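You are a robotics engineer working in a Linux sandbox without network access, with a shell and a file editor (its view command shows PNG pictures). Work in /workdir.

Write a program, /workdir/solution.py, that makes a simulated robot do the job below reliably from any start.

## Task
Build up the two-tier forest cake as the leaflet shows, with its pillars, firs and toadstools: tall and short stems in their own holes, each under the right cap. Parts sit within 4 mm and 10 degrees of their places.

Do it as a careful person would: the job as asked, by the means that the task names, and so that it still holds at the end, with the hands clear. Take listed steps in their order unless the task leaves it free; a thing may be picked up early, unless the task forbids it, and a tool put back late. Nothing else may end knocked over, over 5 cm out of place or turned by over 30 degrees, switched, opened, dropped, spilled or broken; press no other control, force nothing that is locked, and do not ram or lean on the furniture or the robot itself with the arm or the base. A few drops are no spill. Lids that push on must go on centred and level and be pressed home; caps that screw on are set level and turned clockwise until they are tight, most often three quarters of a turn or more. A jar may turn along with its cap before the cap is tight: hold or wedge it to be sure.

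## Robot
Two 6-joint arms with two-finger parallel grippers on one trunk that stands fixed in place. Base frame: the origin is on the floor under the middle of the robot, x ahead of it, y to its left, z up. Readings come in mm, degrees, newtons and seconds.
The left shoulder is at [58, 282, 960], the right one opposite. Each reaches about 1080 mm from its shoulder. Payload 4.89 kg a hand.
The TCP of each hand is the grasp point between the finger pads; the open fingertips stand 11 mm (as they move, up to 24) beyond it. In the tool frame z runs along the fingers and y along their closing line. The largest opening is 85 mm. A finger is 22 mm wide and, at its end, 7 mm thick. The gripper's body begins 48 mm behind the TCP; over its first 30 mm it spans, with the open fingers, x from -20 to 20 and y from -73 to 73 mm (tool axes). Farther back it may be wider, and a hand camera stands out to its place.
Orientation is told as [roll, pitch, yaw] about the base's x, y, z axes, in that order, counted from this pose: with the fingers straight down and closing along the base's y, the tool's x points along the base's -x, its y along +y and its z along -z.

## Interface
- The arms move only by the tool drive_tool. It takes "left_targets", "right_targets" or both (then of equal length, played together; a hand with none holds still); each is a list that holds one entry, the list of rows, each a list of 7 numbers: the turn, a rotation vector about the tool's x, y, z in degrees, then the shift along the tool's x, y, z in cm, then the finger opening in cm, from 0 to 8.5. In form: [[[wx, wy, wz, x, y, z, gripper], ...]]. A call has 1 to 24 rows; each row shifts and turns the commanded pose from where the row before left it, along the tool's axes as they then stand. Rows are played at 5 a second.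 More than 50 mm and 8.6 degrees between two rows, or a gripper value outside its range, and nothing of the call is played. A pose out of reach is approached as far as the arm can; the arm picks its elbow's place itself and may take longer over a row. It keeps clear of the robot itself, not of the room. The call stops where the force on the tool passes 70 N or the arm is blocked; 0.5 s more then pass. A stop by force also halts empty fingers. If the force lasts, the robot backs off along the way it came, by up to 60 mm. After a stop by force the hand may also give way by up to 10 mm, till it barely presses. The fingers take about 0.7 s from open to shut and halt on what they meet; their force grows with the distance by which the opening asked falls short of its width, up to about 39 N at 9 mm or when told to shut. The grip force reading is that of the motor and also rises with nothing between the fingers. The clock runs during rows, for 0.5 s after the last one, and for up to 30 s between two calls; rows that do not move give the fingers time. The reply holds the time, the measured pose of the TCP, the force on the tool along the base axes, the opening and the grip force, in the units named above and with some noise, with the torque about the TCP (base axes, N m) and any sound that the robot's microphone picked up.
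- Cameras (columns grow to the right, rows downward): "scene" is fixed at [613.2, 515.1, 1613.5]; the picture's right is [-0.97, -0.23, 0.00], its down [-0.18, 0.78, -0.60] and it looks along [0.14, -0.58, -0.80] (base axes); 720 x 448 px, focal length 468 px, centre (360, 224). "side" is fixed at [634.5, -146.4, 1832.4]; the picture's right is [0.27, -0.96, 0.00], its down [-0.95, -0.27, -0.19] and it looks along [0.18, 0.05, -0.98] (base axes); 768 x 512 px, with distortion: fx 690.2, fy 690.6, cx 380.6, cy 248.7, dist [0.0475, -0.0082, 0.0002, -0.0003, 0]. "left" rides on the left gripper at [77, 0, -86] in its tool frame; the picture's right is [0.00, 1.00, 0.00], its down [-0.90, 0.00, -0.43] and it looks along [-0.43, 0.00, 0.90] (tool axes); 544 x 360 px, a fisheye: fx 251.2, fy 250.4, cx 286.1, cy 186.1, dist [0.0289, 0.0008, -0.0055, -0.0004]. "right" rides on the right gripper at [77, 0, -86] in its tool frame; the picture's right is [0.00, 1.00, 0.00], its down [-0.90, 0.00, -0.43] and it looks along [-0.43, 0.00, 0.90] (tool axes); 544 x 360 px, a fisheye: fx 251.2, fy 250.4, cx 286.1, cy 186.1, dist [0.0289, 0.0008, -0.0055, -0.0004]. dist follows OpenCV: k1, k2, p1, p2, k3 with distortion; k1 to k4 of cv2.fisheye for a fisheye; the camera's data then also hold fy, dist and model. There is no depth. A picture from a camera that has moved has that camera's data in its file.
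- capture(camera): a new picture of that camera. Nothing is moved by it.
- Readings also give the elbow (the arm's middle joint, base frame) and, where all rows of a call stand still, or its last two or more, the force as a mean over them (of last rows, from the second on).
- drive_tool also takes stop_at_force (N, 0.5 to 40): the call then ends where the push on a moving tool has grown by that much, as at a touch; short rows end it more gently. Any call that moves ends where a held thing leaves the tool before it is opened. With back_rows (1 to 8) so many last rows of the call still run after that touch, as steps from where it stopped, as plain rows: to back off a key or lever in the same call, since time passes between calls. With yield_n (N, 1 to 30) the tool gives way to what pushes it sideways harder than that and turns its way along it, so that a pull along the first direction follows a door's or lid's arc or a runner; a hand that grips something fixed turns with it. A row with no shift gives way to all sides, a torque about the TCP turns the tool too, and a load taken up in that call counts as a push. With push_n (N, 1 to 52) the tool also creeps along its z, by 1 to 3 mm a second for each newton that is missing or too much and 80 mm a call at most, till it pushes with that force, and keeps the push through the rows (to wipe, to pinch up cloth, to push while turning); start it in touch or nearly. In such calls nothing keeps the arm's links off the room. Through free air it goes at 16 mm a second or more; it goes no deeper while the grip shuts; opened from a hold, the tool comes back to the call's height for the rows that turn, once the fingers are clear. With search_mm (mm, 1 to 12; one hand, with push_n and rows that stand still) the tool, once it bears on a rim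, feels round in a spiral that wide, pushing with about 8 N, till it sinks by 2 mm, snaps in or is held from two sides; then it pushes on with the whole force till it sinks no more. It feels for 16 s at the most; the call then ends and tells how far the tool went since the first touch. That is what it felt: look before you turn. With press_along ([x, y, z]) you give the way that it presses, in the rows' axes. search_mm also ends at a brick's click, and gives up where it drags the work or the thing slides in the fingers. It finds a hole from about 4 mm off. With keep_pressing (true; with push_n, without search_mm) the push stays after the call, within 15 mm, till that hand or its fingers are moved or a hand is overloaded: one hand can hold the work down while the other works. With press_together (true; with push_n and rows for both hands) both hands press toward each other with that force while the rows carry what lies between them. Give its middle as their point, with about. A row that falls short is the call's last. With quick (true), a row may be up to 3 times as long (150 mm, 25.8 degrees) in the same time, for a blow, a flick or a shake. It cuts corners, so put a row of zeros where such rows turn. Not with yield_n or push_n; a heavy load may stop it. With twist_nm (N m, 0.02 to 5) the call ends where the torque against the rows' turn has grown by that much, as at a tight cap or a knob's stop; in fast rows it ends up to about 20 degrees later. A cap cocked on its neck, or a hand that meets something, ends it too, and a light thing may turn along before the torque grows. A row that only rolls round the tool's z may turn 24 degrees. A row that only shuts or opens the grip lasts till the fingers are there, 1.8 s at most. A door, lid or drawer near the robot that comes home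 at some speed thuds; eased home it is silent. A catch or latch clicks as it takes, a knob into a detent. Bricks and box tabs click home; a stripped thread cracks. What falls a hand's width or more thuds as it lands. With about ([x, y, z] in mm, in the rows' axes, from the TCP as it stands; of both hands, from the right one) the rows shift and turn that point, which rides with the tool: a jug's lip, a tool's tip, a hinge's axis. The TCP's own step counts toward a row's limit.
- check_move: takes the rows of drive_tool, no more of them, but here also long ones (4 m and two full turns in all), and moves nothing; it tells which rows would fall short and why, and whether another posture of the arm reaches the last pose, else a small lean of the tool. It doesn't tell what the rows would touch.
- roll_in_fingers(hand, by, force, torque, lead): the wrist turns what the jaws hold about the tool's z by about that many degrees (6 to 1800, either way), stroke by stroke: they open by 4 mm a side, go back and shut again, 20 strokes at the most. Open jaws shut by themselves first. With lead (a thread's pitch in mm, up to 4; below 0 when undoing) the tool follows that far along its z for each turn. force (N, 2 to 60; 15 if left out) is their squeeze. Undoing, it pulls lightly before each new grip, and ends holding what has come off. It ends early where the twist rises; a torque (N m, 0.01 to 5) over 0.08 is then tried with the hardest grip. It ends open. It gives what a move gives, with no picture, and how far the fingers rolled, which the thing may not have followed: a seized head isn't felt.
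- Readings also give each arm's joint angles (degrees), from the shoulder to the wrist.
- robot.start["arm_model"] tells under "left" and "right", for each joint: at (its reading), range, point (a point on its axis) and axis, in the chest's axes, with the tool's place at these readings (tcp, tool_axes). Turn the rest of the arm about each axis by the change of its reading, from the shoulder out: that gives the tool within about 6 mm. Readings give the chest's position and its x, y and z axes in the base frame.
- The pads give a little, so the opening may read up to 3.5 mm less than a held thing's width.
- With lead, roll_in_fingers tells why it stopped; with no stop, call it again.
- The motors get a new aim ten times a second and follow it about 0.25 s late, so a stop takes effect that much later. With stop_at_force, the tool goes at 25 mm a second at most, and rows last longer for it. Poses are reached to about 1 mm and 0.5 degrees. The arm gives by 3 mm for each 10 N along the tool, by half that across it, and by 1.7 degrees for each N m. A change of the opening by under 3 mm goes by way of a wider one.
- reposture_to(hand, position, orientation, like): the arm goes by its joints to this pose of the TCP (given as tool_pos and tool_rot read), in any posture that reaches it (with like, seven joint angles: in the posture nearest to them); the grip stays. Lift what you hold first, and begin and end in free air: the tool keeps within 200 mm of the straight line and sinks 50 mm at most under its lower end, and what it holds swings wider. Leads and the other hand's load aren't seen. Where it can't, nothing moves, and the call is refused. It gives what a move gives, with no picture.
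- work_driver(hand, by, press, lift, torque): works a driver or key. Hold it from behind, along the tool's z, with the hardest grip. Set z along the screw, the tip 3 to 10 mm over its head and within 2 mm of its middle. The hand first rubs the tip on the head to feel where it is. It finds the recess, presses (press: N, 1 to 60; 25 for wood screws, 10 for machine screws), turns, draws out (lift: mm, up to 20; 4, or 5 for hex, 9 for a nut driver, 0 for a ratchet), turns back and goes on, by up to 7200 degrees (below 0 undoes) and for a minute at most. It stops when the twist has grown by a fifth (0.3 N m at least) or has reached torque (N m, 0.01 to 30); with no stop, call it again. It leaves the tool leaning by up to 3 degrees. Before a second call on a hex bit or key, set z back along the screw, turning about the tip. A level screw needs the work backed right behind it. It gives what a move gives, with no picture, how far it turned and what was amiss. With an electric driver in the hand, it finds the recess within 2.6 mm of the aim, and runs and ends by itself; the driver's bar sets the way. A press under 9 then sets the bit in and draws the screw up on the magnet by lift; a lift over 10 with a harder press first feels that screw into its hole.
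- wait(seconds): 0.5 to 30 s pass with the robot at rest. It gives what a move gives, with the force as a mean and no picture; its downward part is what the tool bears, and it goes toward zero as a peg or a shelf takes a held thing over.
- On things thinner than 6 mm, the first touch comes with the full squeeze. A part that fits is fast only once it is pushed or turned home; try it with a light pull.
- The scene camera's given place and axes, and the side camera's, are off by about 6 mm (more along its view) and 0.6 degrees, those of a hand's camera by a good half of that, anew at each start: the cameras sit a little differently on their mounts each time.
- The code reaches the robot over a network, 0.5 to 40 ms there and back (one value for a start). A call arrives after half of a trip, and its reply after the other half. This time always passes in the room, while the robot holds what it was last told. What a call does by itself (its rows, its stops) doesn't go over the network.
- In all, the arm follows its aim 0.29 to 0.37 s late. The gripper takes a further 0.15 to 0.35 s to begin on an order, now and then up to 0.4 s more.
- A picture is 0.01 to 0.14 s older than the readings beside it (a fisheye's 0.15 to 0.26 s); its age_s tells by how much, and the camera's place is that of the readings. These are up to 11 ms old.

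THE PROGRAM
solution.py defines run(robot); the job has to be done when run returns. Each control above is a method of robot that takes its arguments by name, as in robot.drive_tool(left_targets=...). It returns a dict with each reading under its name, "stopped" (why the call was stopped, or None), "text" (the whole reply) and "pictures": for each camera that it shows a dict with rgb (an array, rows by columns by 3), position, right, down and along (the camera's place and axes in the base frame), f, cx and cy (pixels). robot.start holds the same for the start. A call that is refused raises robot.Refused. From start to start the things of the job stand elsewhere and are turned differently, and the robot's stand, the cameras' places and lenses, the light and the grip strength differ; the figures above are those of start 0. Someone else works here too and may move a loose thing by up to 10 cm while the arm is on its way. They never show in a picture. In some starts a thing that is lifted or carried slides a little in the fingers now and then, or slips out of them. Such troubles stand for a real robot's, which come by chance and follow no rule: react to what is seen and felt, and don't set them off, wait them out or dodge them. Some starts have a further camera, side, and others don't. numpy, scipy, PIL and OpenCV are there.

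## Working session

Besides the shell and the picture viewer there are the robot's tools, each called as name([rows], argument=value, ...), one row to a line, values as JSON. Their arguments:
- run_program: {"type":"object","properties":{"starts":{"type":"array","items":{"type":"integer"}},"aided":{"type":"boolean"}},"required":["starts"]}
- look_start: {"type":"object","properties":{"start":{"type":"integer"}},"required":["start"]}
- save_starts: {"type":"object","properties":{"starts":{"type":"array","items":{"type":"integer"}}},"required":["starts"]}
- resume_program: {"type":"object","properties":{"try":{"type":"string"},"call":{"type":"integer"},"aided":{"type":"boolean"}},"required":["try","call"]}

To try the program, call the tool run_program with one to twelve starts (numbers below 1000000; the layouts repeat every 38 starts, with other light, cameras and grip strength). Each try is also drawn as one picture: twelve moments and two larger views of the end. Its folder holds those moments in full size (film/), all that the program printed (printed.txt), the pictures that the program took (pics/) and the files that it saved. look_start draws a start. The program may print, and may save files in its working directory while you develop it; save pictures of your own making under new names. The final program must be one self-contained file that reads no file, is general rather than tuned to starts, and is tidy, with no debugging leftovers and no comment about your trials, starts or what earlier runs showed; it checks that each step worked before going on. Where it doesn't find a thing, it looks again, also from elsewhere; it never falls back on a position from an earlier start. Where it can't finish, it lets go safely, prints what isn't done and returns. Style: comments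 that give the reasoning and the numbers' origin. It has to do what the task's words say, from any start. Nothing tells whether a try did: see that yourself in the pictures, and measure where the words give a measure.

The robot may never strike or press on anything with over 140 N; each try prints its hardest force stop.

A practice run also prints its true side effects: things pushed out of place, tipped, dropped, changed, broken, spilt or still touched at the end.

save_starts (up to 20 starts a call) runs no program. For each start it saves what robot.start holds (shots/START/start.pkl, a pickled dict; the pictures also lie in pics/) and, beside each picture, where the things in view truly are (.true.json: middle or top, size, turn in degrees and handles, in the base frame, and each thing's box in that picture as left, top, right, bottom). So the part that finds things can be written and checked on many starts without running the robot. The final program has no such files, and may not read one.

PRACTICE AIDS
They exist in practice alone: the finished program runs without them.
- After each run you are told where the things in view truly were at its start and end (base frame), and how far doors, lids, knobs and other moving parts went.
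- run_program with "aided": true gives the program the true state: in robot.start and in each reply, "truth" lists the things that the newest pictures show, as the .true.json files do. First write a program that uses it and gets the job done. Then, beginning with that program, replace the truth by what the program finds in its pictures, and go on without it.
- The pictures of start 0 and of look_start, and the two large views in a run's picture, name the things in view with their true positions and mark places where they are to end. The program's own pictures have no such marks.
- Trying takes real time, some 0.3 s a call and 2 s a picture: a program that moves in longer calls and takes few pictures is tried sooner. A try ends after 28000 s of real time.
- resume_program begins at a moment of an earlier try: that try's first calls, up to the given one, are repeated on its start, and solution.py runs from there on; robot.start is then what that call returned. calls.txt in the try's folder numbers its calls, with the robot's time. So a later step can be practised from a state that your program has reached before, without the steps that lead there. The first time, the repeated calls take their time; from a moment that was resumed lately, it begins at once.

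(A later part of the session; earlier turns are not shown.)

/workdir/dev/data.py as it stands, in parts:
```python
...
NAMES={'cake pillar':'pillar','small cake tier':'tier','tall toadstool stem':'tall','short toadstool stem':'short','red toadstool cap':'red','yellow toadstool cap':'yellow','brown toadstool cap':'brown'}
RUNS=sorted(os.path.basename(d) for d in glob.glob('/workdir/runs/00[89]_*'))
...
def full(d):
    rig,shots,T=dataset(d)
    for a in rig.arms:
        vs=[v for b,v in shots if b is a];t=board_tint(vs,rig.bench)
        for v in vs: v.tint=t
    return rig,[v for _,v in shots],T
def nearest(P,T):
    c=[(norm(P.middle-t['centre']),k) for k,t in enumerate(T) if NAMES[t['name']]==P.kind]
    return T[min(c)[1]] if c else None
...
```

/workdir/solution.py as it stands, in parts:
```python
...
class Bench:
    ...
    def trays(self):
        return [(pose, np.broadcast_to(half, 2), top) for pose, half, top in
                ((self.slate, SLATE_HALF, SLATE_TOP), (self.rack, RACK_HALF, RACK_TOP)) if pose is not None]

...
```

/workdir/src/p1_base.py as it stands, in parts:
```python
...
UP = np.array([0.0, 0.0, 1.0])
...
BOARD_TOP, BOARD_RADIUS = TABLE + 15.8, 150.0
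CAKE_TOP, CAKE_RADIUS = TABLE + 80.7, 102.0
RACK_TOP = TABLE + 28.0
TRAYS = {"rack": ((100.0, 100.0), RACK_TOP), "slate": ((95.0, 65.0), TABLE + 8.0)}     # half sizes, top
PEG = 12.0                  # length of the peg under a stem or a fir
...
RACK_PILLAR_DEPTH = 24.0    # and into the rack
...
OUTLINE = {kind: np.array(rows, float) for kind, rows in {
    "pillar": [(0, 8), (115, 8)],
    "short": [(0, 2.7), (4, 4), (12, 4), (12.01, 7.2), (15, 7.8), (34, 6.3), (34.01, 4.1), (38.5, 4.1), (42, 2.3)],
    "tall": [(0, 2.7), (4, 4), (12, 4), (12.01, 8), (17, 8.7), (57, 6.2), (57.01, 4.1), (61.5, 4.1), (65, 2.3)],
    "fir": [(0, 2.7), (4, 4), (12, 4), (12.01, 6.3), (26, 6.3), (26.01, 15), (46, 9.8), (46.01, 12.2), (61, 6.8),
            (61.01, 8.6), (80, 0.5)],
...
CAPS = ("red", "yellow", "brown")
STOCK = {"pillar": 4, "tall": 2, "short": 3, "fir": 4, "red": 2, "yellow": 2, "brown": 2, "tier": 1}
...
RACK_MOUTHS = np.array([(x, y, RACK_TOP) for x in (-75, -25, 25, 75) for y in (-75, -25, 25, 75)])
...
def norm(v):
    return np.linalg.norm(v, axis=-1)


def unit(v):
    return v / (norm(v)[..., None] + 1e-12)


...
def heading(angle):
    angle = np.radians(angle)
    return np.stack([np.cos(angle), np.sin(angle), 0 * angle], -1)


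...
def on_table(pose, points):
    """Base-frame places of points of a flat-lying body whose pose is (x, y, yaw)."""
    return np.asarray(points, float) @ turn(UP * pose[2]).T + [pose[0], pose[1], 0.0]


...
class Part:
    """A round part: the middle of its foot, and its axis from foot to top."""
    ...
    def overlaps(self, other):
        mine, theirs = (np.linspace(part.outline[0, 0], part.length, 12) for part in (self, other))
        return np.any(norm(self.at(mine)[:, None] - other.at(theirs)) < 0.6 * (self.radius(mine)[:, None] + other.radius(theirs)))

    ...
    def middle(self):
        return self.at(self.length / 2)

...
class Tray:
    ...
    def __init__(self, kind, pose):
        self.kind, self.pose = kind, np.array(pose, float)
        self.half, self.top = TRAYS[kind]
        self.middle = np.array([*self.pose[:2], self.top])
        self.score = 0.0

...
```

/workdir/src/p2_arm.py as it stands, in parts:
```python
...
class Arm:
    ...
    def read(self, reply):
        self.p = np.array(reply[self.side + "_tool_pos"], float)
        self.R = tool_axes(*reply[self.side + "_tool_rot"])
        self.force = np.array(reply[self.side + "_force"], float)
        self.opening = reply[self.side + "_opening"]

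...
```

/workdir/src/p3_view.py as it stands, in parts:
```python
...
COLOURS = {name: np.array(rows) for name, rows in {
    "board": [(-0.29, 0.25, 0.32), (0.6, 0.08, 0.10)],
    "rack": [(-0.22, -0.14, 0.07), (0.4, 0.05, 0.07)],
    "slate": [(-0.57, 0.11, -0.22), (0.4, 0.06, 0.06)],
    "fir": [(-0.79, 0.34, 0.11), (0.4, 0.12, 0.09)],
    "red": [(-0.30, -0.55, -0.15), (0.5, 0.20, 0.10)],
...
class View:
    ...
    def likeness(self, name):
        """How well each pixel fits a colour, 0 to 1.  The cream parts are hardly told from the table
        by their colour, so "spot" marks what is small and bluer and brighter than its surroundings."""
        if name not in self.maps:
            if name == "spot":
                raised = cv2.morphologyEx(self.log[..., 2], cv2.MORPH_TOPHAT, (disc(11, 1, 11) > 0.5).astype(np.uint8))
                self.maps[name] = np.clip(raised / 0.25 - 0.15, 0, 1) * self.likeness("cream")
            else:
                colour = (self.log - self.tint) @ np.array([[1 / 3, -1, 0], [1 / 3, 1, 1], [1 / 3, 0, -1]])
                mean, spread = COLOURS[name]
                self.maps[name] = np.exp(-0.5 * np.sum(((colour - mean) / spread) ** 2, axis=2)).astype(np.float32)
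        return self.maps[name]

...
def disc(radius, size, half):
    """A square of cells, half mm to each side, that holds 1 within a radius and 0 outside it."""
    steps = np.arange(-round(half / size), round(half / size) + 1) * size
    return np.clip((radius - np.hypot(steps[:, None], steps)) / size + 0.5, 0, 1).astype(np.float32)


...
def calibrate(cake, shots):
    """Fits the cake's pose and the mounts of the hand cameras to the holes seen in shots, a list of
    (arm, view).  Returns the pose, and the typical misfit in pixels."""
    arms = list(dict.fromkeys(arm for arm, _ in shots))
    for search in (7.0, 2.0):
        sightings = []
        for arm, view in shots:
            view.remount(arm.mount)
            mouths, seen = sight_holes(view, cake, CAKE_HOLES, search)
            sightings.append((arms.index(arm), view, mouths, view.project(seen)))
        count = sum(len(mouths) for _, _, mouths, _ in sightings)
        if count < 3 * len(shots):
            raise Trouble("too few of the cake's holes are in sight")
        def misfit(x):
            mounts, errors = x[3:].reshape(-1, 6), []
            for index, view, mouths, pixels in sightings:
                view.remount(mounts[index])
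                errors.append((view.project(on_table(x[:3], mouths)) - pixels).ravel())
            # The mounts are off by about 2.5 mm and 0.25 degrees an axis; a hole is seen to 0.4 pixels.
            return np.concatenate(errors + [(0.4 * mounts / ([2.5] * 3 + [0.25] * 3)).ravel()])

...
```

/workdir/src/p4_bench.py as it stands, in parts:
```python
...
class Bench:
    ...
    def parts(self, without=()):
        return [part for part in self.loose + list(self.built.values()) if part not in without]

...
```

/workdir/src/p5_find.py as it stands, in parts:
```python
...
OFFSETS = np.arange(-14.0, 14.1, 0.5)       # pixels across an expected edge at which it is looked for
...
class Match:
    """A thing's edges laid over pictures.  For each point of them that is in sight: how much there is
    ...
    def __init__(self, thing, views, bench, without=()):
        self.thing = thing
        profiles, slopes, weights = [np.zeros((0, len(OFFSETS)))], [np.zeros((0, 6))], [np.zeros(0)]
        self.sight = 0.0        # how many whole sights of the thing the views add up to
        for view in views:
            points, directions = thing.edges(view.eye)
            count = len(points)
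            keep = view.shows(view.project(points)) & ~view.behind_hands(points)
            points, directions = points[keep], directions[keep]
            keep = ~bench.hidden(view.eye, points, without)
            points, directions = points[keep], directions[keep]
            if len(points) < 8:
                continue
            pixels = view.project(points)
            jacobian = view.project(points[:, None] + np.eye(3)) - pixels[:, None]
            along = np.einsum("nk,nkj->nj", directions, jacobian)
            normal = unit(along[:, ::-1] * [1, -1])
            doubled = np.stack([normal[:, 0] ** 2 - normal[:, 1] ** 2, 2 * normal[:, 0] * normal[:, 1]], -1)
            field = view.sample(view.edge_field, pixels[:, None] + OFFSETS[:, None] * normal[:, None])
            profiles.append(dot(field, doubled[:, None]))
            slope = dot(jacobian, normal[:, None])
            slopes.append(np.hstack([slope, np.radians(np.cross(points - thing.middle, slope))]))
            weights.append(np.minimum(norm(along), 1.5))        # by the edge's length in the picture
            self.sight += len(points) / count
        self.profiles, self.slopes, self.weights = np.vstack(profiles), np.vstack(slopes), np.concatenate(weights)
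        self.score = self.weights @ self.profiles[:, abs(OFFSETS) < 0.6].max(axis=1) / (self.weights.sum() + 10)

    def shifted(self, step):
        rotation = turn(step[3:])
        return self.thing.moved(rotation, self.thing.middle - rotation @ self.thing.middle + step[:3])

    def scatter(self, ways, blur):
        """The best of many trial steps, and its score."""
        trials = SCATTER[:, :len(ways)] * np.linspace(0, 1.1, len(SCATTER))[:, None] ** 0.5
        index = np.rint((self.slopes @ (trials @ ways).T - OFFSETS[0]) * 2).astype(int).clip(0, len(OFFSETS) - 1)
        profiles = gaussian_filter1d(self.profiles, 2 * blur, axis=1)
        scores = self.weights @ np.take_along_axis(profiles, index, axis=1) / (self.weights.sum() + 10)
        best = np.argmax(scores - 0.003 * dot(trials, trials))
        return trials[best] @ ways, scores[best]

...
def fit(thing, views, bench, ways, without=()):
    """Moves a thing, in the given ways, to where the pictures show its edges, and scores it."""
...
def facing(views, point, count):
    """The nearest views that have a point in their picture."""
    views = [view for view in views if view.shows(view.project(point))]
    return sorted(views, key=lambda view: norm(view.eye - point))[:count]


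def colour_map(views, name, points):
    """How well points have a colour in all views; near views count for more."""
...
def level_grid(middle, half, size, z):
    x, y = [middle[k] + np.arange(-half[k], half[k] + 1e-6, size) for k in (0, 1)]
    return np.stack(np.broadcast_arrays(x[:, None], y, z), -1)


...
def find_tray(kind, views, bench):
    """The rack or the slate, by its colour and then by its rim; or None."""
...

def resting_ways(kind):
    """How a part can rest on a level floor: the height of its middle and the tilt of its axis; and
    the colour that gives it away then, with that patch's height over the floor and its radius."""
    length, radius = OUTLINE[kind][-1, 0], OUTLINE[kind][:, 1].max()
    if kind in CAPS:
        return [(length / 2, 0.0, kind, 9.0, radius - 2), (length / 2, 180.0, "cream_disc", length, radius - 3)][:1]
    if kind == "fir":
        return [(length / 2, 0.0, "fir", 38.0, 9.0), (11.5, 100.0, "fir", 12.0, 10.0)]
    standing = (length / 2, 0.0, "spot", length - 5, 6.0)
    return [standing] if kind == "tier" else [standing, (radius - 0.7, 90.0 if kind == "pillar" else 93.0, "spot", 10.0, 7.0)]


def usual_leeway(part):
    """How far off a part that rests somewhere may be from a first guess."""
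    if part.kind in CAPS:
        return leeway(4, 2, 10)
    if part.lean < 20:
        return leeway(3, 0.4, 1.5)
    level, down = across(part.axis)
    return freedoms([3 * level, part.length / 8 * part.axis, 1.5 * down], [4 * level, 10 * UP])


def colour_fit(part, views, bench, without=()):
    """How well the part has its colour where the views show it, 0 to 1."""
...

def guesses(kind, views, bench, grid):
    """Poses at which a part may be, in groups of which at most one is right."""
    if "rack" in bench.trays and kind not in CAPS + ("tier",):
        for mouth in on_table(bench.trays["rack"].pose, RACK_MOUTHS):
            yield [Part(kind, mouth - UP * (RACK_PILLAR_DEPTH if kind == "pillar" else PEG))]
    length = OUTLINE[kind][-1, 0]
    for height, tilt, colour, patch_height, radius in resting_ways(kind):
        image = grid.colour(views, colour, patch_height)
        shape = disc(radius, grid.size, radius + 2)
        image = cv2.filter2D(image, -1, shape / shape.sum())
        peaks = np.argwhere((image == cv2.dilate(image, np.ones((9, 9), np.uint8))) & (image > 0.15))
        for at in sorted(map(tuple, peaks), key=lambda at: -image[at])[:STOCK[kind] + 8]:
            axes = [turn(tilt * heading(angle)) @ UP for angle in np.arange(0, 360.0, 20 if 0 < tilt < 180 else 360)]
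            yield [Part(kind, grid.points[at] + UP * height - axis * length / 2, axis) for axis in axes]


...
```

```bash
cd /workdir; python3 - <<'E'
s=open('src/p1_base.py').read()
s=s.replace("TABLE + 80.7","TABLE + 80.9")
s=s.replace('''        self.middle = np.array([*self.pose[:2], self.top])
''','''        self.middle, self.axis = np.array([*self.pose[:2], self.top]), UP
''')
open('src/p1_base.py','w').write(s)
s=open('src/p3_view.py').read()
s=s.replace('''            # The mounts are off by about 2.5 mm and 0.25 degrees an axis; a hole is seen to 0.4 pixels.
            return np.concatenate(errors + [(0.4 * mounts / ([2.5] * 3 + [0.25] * 3)).ravel()])''','''            # A mount is off by about 2 mm across its view, 5 along it and 0.25 degrees; a hole is seen to 0.4 pixels.
            return np.concatenate(errors + [(0.4 * mounts / [2, 2, 5, 0.25, 0.25, 0.25]).ravel()])''')
s=s.replace("for search in (7.0, 2.0):","for search in (9.0, 3.0):")
s=s.replace('''                self.maps[name] = np.clip(raised / 0.25 - 0.15, 0, 1) * self.likeness("cream")''','''                bluer = (self.log[..., 2] - self.log[..., 0]) - np.float32(self.tint[2] - self.tint[0])
                self.maps[name] = np.clip(raised / 0.2 - 0.15, 0, 1) * np.clip(bluer / 0.08 - 0.9, 0, 1)''')
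s=s.replace('''by their colour, so "spot" marks what is small and bluer and brighter than its surroundings."""''','''by their colour, but what faces upward on them is whiter: "spot" marks such small patches."""''')
open('src/p3_view.py','w').write(s)

s=open('src/p5_find.py').read()
s=s.replace('''        profiles, slopes, weights = [np.zeros((0, len(OFFSETS)))], [np.zeros((0, 6))], [np.zeros(0)]
''','''        profiles, slopes, weights, rims = [np.zeros((0, len(OFFSETS)))], [np.zeros((0, 6))], [[]], [[]]
''')
s=s.replace('''            self.sight += len(points) / count
''','''            rims.append(abs(directions @ thing.axis) < 0.01)
            self.sight += len(points) / count
''')
s=s.replace('''        self.score = self.weights @ self.profiles[:, abs(OFFSETS) < 0.6].max(axis=1) / (self.weights.sum() + 10)
''','''        self.rims = np.concatenate(rims)
        self.score = self.rate(self.profiles[:, abs(OFFSETS) < 0.6].max(axis=1))

    def rate(self, found):
        """A score from 0 to 1.  Rims and flanks both have to fit, as any long edge would do for a flank."""
        overall = self.weights @ found / (self.weights.sum() + 10)
        rims, flanks = ((weights @ found + 10 * overall) / (weights.sum() + 10)
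                        for weights in (self.weights * self.rims, self.weights * (1 - self.rims)))
        return np.sqrt(np.maximum(rims, 0) * np.maximum(flanks, 0))
''')
s=s.replace('''        scores = self.weights @ np.take_along_axis(profiles, index, axis=1) / (self.weights.sum() + 10)
''','''        scores = self.rate(np.take_along_axis(profiles, index, axis=1))
''')
a=s.index('def resting_ways');b=s.index('def usual_leeway')
s=s[:a]+s[b:]
a=s.index('def guesses')
s=s[:a]+'''def peaks(image, shapes, count):
    """The cells at which an image best shows one of the shapes on an empty ground, and which shape."""
    matches = []
    for shape in shapes:
        ground = cv2.dilate(shape, disc(3, 1, 3).round().astype(np.uint8)) - shape
        matches.append(cv2.filter2D(image, -1, shape / shape.sum() - 0.8 * ground / ground.sum()))
    match = np.max(matches, axis=0)
    found = np.argwhere((match == cv2.dilate(match, np.ones((9, 9), np.uint8))) & (match > 0.06))
    found = sorted(map(tuple, found), key=lambda at: -match[at])[:count]
    return [(at, int(np.argmax([match[at] for match in matches]))) for at in found]


def guesses(wanted, views, bench, middle, half):
    """Poses at which parts may be: in the rack's holes, and wherever their colour shows at the height
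    at which it would if they stood or lay there."""
    size = 2.5
    floor = level_grid(middle, half, size, 0.0)
    floor[..., 2] = bench.floor(floor)
    patch = level_grid((0, 0), (70, 70), size, 0.0)

    @functools.lru_cache(maxsize=None)
    def image(colour, height):
        return colour_map(views, colour, floor + UP * height)

    for kind, number in wanted.items():
        length, radius = OUTLINE[kind][-1, 0], OUTLINE[kind][:, 1].max()
        colour = kind if kind in COLOURS else "spot"
        height, width = (10.0, radius) if kind in CAPS else (38.0, 10.0) if kind == "fir" else (length - 5, 7.0)
        for at, _ in peaks(image(colour, height), [disc(width, size, 30)], number + 5):
            yield Part(kind, floor[at])
        if kind in CAPS or kind == "tier":
            continue
        for mouth in on_table(bench.trays["rack"].pose, RACK_MOUTHS) if "rack" in bench.trays else ():
            yield Part(kind, mouth - UP * (RACK_PILLAR_DEPTH if kind == "pillar" else PEG))
        # Lying, a part rests on its widest ring and its top end.  Only a fir's crown is green.
        dip, height, centre, extent = (10.0, 11.5, 46.0, 24.0) if kind == "fir" else (3.0, radius - 0.7, length / 2, length / 2)
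        ways = heading(np.arange(0, 180.0, 15))
        shapes = [((abs(patch @ way) < extent) & (abs(patch @ np.cross(UP, way)) < 0.75 * radius)).astype(np.float32) for way in ways]
        for at, k in peaks(image(colour, 11.0), shapes, number + 3):
            for sign in (1, -1):
                axis = unit(sign * ways[k] - np.tan(np.radians(dip)) * UP * (kind != "pillar"))
                yield Part(kind, floor[at] + UP * height - centre * axis, axis)


def confirm(part, views, bench, without=()):
    """A guess, fitted to the pictures, or None if they do not bear it out."""
    views = facing(views, part.middle, 6)
    if colour_fit(part, views, bench, without) < 0.15:
        return None
    match = Match(part, views[:4], bench, without)
    step, score = match.scatter(usual_leeway(part), 1.5)
    if score < 0.06:
        return None
    part = fit(match.shifted(step), views, bench, usual_leeway(part), without)
    core = part.at(np.linspace(0.3 if part.lean < 20 else 0.1, 0.9, 9) * part.length)
    if part.score < 0.15 or np.any(core[:, 2] < bench.floor(core)) or colour_fit(part, views, bench, without) < 0.25:
        return None
    return part


def find_parts(wanted, views, bench, middle, half):
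    """Looks for parts (a number of each kind) in a stretch of the table, and adds them to the bench.
    The best fits come first, as a part also half fits guesses of other kinds at its place."""
    known = bench.parts()
    found = [confirm(guess, views, bench) for guess in guesses(wanted, views, bench, middle, half)
             if not any(guess.overlaps(part) for part in known)]
    wanted = dict(wanted)
    for part in sorted(filter(None, found), key=lambda part: -part.score):
        if wanted[part.kind] and not any(part.overlaps(other) for other in bench.parts()):
            wanted[part.kind] -= 1
            bench.loose.append(part)
    return found
'''
open('src/p5_find.py','w').write(s)
E
cat > dev/t3.py <<'E'
exec(open('/workdir/dev/data.py').read())
for d in sys.argv[1:] or RUNS:
    rig,views,T=full(d);B=rig.bench;t0=time.time()
    for k in TRAYS: B.trays[k]=find_tray(k,views,B)
    t1=time.time();C=find_parts(STOCK,views,B,B.cake,(280,620));print(d,len(C),len(B.loose),round(time.time()-t1),[round(t.score,2) for t in B.trays.values()]);C=list(filter(None,C))
    low={}
    for P in B.loose:
        t=nearest(P,T);e=None if t is None or norm(P.middle-t['centre'])>15 else P.middle-t['centre']
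        riv=max([(round(float(Q.score),2),Q.kind) for Q in C if Q.overlaps(P) and (Q.kind!=P.kind or Q.axis@P.axis<.5)],default=(0,''))
        low[P.kind]=round(float(P.score),2)
        if P.score<.3 or P.lean>8 or riv[0]>.7*P.score or (e is None and P.kind not in('fir','red')) or (e is not None and norm(e)>2.5):
            print(f'   {P.kind:7s}{P.score:.2f} sight {P.sight:.1f} lean {P.lean:5.1f}',P.middle.round(),'' if e is None else f"err {e.round(1)} tilt {t['tilt']}",riv)
    print('   low',low,'false',sorted([(round(float(Q.score),2),Q.kind,int(Q.lean)) for Q in C if not any(Q.overlaps(P) for P in B.loose)])[::-1][:4])
    for t in T:
        if min(norm(P.middle-t['centre']) for P in B.loose if P.kind==NAMES[t['name']])>10: print('   MISSED',t['name'],t['centre'],t['tilt'])
E
(python3 dev/t3.py 008_start2 008_start22 008_start30 009_start15 > /tmp/a &  python3 dev/t3.py 009_start19 009_start26 009_start32 009_start37 009_start6 > /tmp/b; wait); cat /tmp/a /tmp/b
```

```text
008_start2 163 19 21 [np.float64(0.71), np.float64(0.78)]
   low {'yellow': 0.71, 'brown': 0.76, 'tier': 0.62, 'pillar': 0.53, 'red': 0.54, 'tall': 0.52, 'fir': 0.47, 'short': 0.36} false [(0.35, 'pillar', 96), (0.34, 'pillar', 89), (0.34, 'pillar', 88), (0.32, 'pillar', 91)]
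   MISSED short toadstool stem [767.0, 356.0, 761.0] 0
008_start22 165 18 20 [np.float64(0.68), np.float64(0.62)]
   brown  0.77 sight 5.1 lean  10.4 [ 788. -481.  758.] err [-0.6 -0.3 -0.2] tilt 0 (0, '')
   low {'yellow': 0.75, 'brown': 0.7, 'tier': 0.63, 'pillar': 0.49, 'red': 0.5, 'tall': 0.52, 'fir': 0.45, 'short': 0.45} false [(0.29, 'pillar', 97), (0.18, 'pillar', 91), (0.18, 'pillar', 89), (0.18, 'pillar', 88)]
   MISSED short toadstool stem [738.0, 310.0, 761.0] 0
008_start30 165 19 19 [np.float64(0.68), np.float64(0.73)]
   low {'yellow': 0.83, 'brown': 0.76, 'pillar': 0.57, 'tier': 0.6, 'tall': 0.54, 'red': 0.52, 'fir': 0.44, 'short': 0.37} false [(0.28, 'pillar', 83), (0.24, 'pillar', 95), (0.23, 'pillar', 91), (0.22, 'pillar', 87)]
   MISSED short toadstool stem [781.0, 278.0, 761.0] 0
009_start15 166 19 15 [np.float64(0.67), np.float64(0.71)]
   short  0.42 sight 5.3 lean  93.3 [707. 265. 748.] err [-1.5  0.1  1.3] tilt 93 (0.32, 'short')
   low {'yellow': 0.79, 'brown': 0.75, 'pillar': 0.55, 'tier': 0.58, 'tall': 0.5, 'red': 0.48, 'fir': 0.43, 'short': 0.42} false [(0.4, 'pillar', 92), (0.39, 'pillar', 91), (0.39, 'pillar', 88), (0.37, 'pillar', 82)]
   MISSED short toadstool stem [708.0, 400.0, 761.0] 0
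009_start19 169 19 18 [np.float64(0.65), np.float64(0.65)]
   fir    0.45 sight 5.8 lean 101.0 [828. 327. 753.]  (0, '')
   short  0.43 sight 4.8 lean  94.5 [681. 100. 748.] err [ 1.2 -0.4  1.4] tilt 93 (0.31, 'short')
   low {'yellow': 0.81, 'brown': 0.74, 'pillar': 0.51, 'tier': 0.6, 'tall': 0.51, 'red': 0.5, 'fir': 0.39, 'short': 0.38} false [(0.2, 'brown', 8), (0.17, 'pillar', 94), (0.16, 'pillar', 85)]
   MISSED short toadstool stem [757.0, 290.0, 761.0] 0
009_start26 165 20 19 [np.float64(0.65), np.float64(0.66)]
   fir    0.47 sight 6.0 lean 100.8 [835. 261. 752.]  (0, '')
   short  0.42 sight 5.5 lean  92.9 [766. -21. 749.] err [-1.3 -0.2  2.2] tilt 93 (0.32, 'short')
   short  0.32 sight 5.3 lean  93.2 [692.  63. 749.] err [-0.9 -0.   2.1] tilt 93 (0.25, 'tall')
   low {'yellow': 0.78, 'brown': 0.74, 'pillar': 0.52, 'tall': 0.53, 'tier': 0.56, 'red': 0.48, 'fir': 0.39, 'short': 0.32} false [(0.19, 'pillar', 91), (0.19, 'brown', 5), (0.19, 'brown', 5), (0.18, 'pillar', 88)]
009_start32 167 20 17 [np.float64(0.66), np.float64(0.74)]
   short  0.38 sight 5.4 lean  93.8 [733. 200. 749.] err [ 0.  -0.2  2. ] tilt 93 (0.29, 'short')
   short  0.18 sight 3.0 lean   1.7 [729. 515. 761.]  (0, '')
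   low {'yellow': 0.82, 'brown': 0.73, 'tier': 0.58, 'tall': 0.51, 'pillar': 0.51, 'fir': 0.4, 'red': 0.51, 'short': 0.18} false [(0.37, 'pillar', 92), (0.22, 'pillar', 2), (0.2, 'pillar', 89), (0.19, 'pillar', 2)]
   MISSED short toadstool stem [743.0, 357.0, 761.0] 0
009_start37 168 20 18 [np.float64(0.65), np.float64(0.75)]
   short  0.19 sight 6.0 lean   0.1 [ 925. -280.  761.]  (0, '')
   low {'yellow': 0.8, 'brown': 0.76, 'pillar': 0.52, 'tier': 0.56, 'red': 0.46, 'fir': 0.41, 'tall': 0.48, 'short': 0.19} false [(0.32, 'pillar', 89), (0.29, 'pillar', 88), (0.28, 'tall', 90), (0.27, 'tall', 89)]
   MISSED short toadstool stem [705.0, 249.0, 761.0] 0
009_start6 163 20 10 [np.float64(0.67), np.float64(0.75)]
   short  0.38 sight 5.6 lean  93.2 [781. 235. 749.] err [-0.5 -0.3  1.8] tilt 93 (0.27, 'short')
   low {'yellow': 0.79, 'brown': 0.75, 'tier': 0.6, 'pillar': 0.55, 'tall': 0.56, 'short': 0.38, 'red': 0.49, 'fir': 0.42} false [(0.18, 'pillar', 87), (0.17, 'brown', 10), (0.15, 'yellow', 4)]
```

```bash
cd /workdir; ls; ls dev src; wc -l src/*; cat src/p1_base.py
```

```text
dev
pics
runs
shots
solution.py
src
start0
v
dev:
ba.py
ba2.py
build.sh
capfit.py
common.py
data.py
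env.py
fake.py
lib0.py
prof.py
rec.py
survey0.py
t1.py
t2.py
t3.py

src:
p1_base.py
p2_arm.py
p3_view.py
p4_bench.py
p5_find.py
  267 src/p1_base.py
  168 src/p2_arm.py
  211 src/p3_view.py
  227 src/p4_bench.py
  239 src/p5_find.py
 1112 total
"""Builds the two-tier forest cake of the leaflet.

Both hand cameras are first calibrated on the holes of the cake.  Then every part goes the same way:
it is found, a grip is planned that has room at both ends of the trip, it is picked up, its seat in
the fingers is measured with both hand cameras, it is lowered into its place by touch, and it is
looked at there.  Lengths are in mm, angles in degrees, places in the robot's base frame.
"""
import functools
import itertools

import cv2
import numpy as np
from scipy.ndimage import gaussian_filter1d, map_coordinates, maximum_filter1d
from scipy.optimize import least_squares
from scipy.spatial import cKDTree
from scipy.spatial.transform import Rotation, Slerp

# ---------------------------------------------------------------------------------------------
# The kit.  Sizes were measured in rectified close-up pictures and by touch.
# ---------------------------------------------------------------------------------------------
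UP = np.array([0.0, 0.0, 1.0])
TABLE = 740.0
BOARD_TOP, BOARD_RADIUS = TABLE + 15.8, 150.0
CAKE_TOP, CAKE_RADIUS = TABLE + 80.9, 102.0
RACK_TOP = TABLE + 28.0
TRAYS = {"rack": ((100.0, 100.0), RACK_TOP), "slate": ((95.0, 65.0), TABLE + 8.0)}     # half sizes, top
PEG = 12.0                  # length of the peg under a stem or a fir
PIN = 8.0                   # length of the pin on a stem, which a cap takes in
PILLAR_DEPTH = 63.0         # how far a pillar sinks into the cake
RACK_PILLAR_DEPTH = 24.0    # and into the rack
SMALL_HOLE, WIDE_HOLE = 4.6, 8.8    # radii
TIER_PEGS = 28.0 * np.array([[1, 1, 0], [-1, 1, 0], [-1, -1, 0], [1, -1, 0.0]])


def dome(radius, height):
    """Outline of a cap; all three kinds are this one shape, scaled."""
    return np.array([(0, 0.9), (0.1, 0.97), (0.3, 1), (0.5, 0.98), (0.72, 0.86), (0.89, 0.61), (0.98, 0.3), (1, 0.02)]) * (height, radius)


# Every part is round: its outline as (height over its foot, radius).
OUTLINE = {kind: np.array(rows, float) for kind, rows in {
    "pillar": [(0, 8), (115, 8)],
    "short": [(0, 2.7), (4, 4), (12, 4), (12.01, 7.2), (15, 7.8), (34, 6.3), (34.01, 4.1), (38.5, 4.1), (42, 2.3)],
    "tall": [(0, 2.7), (4, 4), (12, 4), (12.01, 8), (17, 8.7), (57, 6.2), (57.01, 4.1), (61.5, 4.1), (65, 2.3)],
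    "fir": [(0, 2.7), (4, 4), (12, 4), (12.01, 6.3), (26, 6.3), (26.01, 15), (46, 9.8), (46.01, 12.2), (61, 6.8),
            (61.01, 8.6), (80, 0.5)],
    "red": dome(21.0, 20.7),
    "yellow": dome(15.4, 22.1),
    "brown": dome(17.5, 20.3),
    "cake": [(0, BOARD_RADIUS), (BOARD_TOP - TABLE, BOARD_RADIUS), (BOARD_TOP - TABLE + 0.01, CAKE_RADIUS),
             (CAKE_TOP - TABLE, CAKE_RADIUS)],
    "tier": [(8, 63), (12, 63), (12.01, 48.5), (59, 48.5), (59.01, 8), (94, 8), (94.01, 4.1), (98.5, 4.1), (102, 2.3)],
}.items()}
CAPS = ("red", "yellow", "brown")
STOCK = {"pillar": 4, "tall": 2, "short": 3, "fir": 4, "red": 2, "yellow": 2, "brown": 2, "tier": 1}


def polar(radius, angle, z):
    return np.array([radius * np.cos(np.radians(angle)), radius * np.sin(np.radians(angle)), z])


# The leaflet's plan, as in its view from above (x to the right, y toward the pillars):
# the mouth of each hole, the part that goes into it, and the cap that goes on that part.
PLAN = [(np.array([x, y, CAKE_TOP]), "pillar", None) for y in (58.0, 2.0) for x in (-28.0, 28.0)] + [
    (polar(81, 204, CAKE_TOP), "tall", "red"),
    (polar(81, 248, CAKE_TOP), "short", "yellow"),
    (polar(81, 292, CAKE_TOP), "short", "brown"),
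    (polar(81, 336, CAKE_TOP), "tall", "yellow"),
    (polar(128, 230, BOARD_TOP), "short", "brown"),
] + [(polar(128, angle, BOARD_TOP), "fir", None) for angle in (162, 194, 322, 358)]
CAKE_HOLES = [(mouth, WIDE_HOLE if kind == "pillar" else SMALL_HOLE) for mouth, kind, _ in PLAN]
RACK_MOUTHS = np.array([(x, y, RACK_TOP) for x in (-75, -25, 25, 75) for y in (-75, -25, 25, 75)])


class Trouble(Exception):
    """A step did not work out; the message says what was seen or felt."""


# ---------------------------------------------------------------------------------------------
# Geometry
# ---------------------------------------------------------------------------------------------
def norm(v):
    return np.linalg.norm(v, axis=-1)


def unit(v):
    return v / (norm(v)[..., None] + 1e-12)


def dot(a, b):
    return np.sum(a * b, axis=-1)


def turn(vector):
    """Matrix of a rotation vector (or of many)."""
    return Rotation.from_rotvec(np.array(vector, float), degrees=True).as_matrix()


def turn_vector(matrix):
    return Rotation.from_matrix(matrix).as_rotvec(degrees=True)


def angle_between(a, b):
    return np.degrees(np.arctan2(norm(np.cross(a, b)), dot(a, b)))


def swing(a, b):
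    """The least rotation that takes direction a to direction b."""
    return turn(unit(np.cross(a, b)) * angle_between(a, b))


def across(axis):
    """Two directions at right angles to an axis and to each other."""
    first = unit(np.cross(axis, UP if abs(axis[2]) < 0.9 else [1.0, 0.0, 0.0]))
    return first, np.cross(axis, first)


def heading(angle):
    angle = np.radians(angle)
    return np.stack([np.cos(angle), np.sin(angle), 0 * angle], -1)


def bearing(v):
    return np.degrees(np.arctan2(v[..., 1], v[..., 0]))


def wrap(angle, period=360.0):
    return (angle + period / 2) % period - period / 2


def tool_axes(roll, pitch, yaw):
    """The tool's axes (columns) for an orientation as the robot tells it."""
    angles = np.stack(np.broadcast_arrays(roll, pitch, yaw), -1).astype(float)
    return Rotation.from_euler("xyz", angles, degrees=True).as_matrix() @ np.diag([-1.0, 1.0, -1.0])


def combinations(*ranges):
    """Every combination of the ranges' values, as one flat array for each range."""
    return [grid.ravel().astype(float) for grid in np.meshgrid(*ranges, indexing="ij")]


def on_table(pose, points):
    """Base-frame places of points of a flat-lying body whose pose is (x, y, yaw)."""
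    return np.asarray(points, float) @ turn(UP * pose[2]).T + [pose[0], pose[1], 0.0]


def boxes_block(boxes, origin, axes, eye, points):
    """Which lines from an eye to points pass through boxes (x0, x1, y0, y1, z0, z1) of some frame."""
    start, way = (eye - origin) @ axes, (points - eye) @ axes + 1e-9
    crossings = (boxes.reshape(-1, 3, 2) - start[:, None]) / way[:, None, :, None]
    first, last = crossings.min(axis=3).max(axis=2), crossings.max(axis=3).min(axis=2)
    return np.any(np.maximum(first, 0.0) < np.minimum(last, 1.0), axis=1)


class Part:
    """A round part: the middle of its foot, and its axis from foot to top."""

    def __init__(self, kind, foot, axis=UP):
        self.kind, self.foot, self.axis = kind, np.array(foot, float), np.array(axis, float)
        self.outline = OUTLINE[kind]
        self.length = self.outline[-1, 0]
        self.score = 0.0    # how well the pictures bore this pose out, 0 to 1

    def at(self, height):
        return self.foot + np.multiply.outer(height, self.axis)

    def radius(self, height):
        return np.interp(height, *self.outline.T, left=-1.0, right=-1.0)

    def moved(self, rotation, shift):
        return Part(self.kind, rotation @ self.foot + shift, rotation @ self.axis)

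    def rings(self, spacing=4.0, count=12):
        """Rings of points all over the surface."""
        heights = np.union1d(self.outline[:, 0], np.arange(self.outline[0, 0], self.length, spacing))
        spokes = heading(np.arange(count) * 360.0 / count)[:, :2] @ np.array(across(self.axis))
        return self.at(heights)[:, None] + self.radius(heights)[:, None, None] * spokes

    def blocks(self, eye, points):
        """Which lines from an eye to points pass through the part.  Each stretch of the outline is a
        cone, inside which a quadratic in the line's parameter is negative."""
        start, way = eye - self.foot, points - eye
        height, rise = start @ self.axis, (way @ self.axis)[:, None] + 1e-9
        start, way = start - height * self.axis, way - rise * self.axis
        heights, radii = self.outline.T
        slope = np.diff(radii) / np.diff(heights)
        crossings = (heights - height) / rise
        first = np.maximum(np.minimum(crossings[:, :-1], crossings[:, 1:]), 0.0)
        last = np.minimum(np.maximum(crossings[:, :-1], crossings[:, 1:]), 1.0)
        radius, growth = radii[:-1] + slope * (height - heights[:-1]), slope * rise
        a, b = dot(way, way)[:, None] - growth ** 2, (way @ start)[:, None] - radius * growth
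        t = np.stack([first, last, np.clip(-b / (a + 1e-12), first, last)])
        return np.any(((a * t + 2 * b) * t + start @ start < radius ** 2) & (first < last), axis=(0, 2))

    def edges(self, eye, spacing=2.0):
        """Points on the edges that an eye sees of the part, and the edges' directions."""
        height = (eye - self.foot) @ self.axis
        toward = eye - self.at(height)
        front = unit(toward + 1e-6 * across(self.axis)[0])
        side = np.cross(self.axis, front)
        closed = np.vstack([[self.outline[0, 0], 0], self.outline, [self.length, 0]])
        runs = np.diff(closed, axis=0)
        lengths, slants = norm(runs), unit(runs)
        facing = slants[:, ::-1] * [-1, 1]      # each stretch's normal, along the axis and outward

        # On the flanks, where the surface runs along the line of sight.
        stretch = np.repeat(np.arange(len(runs)), np.round(lengths / spacing).astype(int))
        share = (np.arange(len(stretch)) - np.searchsorted(stretch, stretch) + 0.5) / np.bincount(stretch)[stretch]
        flank = closed[stretch] + share[:, None] * runs[stretch]
        cosine = dot(flank - [height, 0], facing[stretch]) / (facing[stretch, 1] * norm(toward) + 1e-9)
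        keep = np.tile(np.flatnonzero(abs(cosine) < 1), 2)
        flank_angle = np.arccos(cosine[keep]) * np.repeat([1, -1], len(keep) // 2)

        # On the rims: all round where they are sharp, else where only one of their faces is seen.
        counts = np.ceil(2 * np.pi * self.outline[:, 1] / spacing).astype(int)
        rim = np.repeat(np.arange(len(counts)), counts)
        rim_angle = 2 * np.pi * (np.arange(len(rim)) - np.searchsorted(rim, rim)) / counts[rim]
        sight = np.stack([height + 0 * rim, norm(toward) * np.cos(rim_angle)], -1) - self.outline[rim]
        lower, upper = facing[rim], facing[rim + 1]
        edge = (dot(lower, upper) < 0.7) | (dot(sight, lower) * dot(sight, upper) < 0)

        angle = np.r_[flank_angle, rim_angle[edge]][:, None]
        spokes = np.cos(angle) * front + np.sin(angle) * side
        points, normals = (v[:, :1] * self.axis + v[:, 1:] * spokes for v in (
            np.vstack([flank[keep], self.outline[rim[edge]]]), np.vstack([facing[stretch[keep]], unit(lower + upper)[edge]])))
        directions = np.cross(self.axis, spokes)
        directions[:len(keep)] = np.cross(normals, directions)[:len(keep)]
        seen = ~self.blocks(eye, self.foot + points + 0.3 * normals)
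        return self.foot + points[seen], directions[seen]

    def overlaps(self, other):
        mine, theirs = (np.linspace(part.outline[0, 0], part.length, 12) for part in (self, other))
        return np.any(norm(self.at(mine)[:, None] - other.at(theirs)) < 0.6 * (self.radius(mine)[:, None] + other.radius(theirs)))

    @property
    def middle(self):
        return self.at(self.length / 2)

    @property
    def lean(self):
        return angle_between(self.axis, UP)




class Tray:
    """The rack or the slate: a flat box on the table."""

    def __init__(self, kind, pose):
        self.kind, self.pose = kind, np.array(pose, float)
        self.half, self.top = TRAYS[kind]
        self.middle, self.axis = np.array([*self.pose[:2], self.top]), UP
        self.score = 0.0

    def moved(self, rotation, shift):
        return Tray(self.kind, [*(rotation @ self.middle + shift)[:2], self.pose[2] + bearing(rotation[:, 0])])

    def blocks(self, eye, points):
        box = np.r_[np.outer(self.half, [-1, 1]).ravel(), TABLE - self.top, -0.5]
        return boxes_block(box, self.middle, turn(UP * self.pose[2]), eye, points)

    def edges(self, eye, spacing=6.0):
        """Points on the rim of its top, and the rim's direction."""
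        corners = on_table(self.pose, [[x * self.half[0], y * self.half[1], self.top]
                                       for x, y in ((1, 1), (-1, 1), (-1, -1), (1, -1), (1, 1))])
        sides = [np.linspace(a, b, int(norm(b - a) / spacing)) for a, b in zip(corners, corners[1:])]
        return np.vstack([side[1:-1] for side in sides]), unit(np.vstack([side[2:] - side[1:-1] for side in sides]))
```

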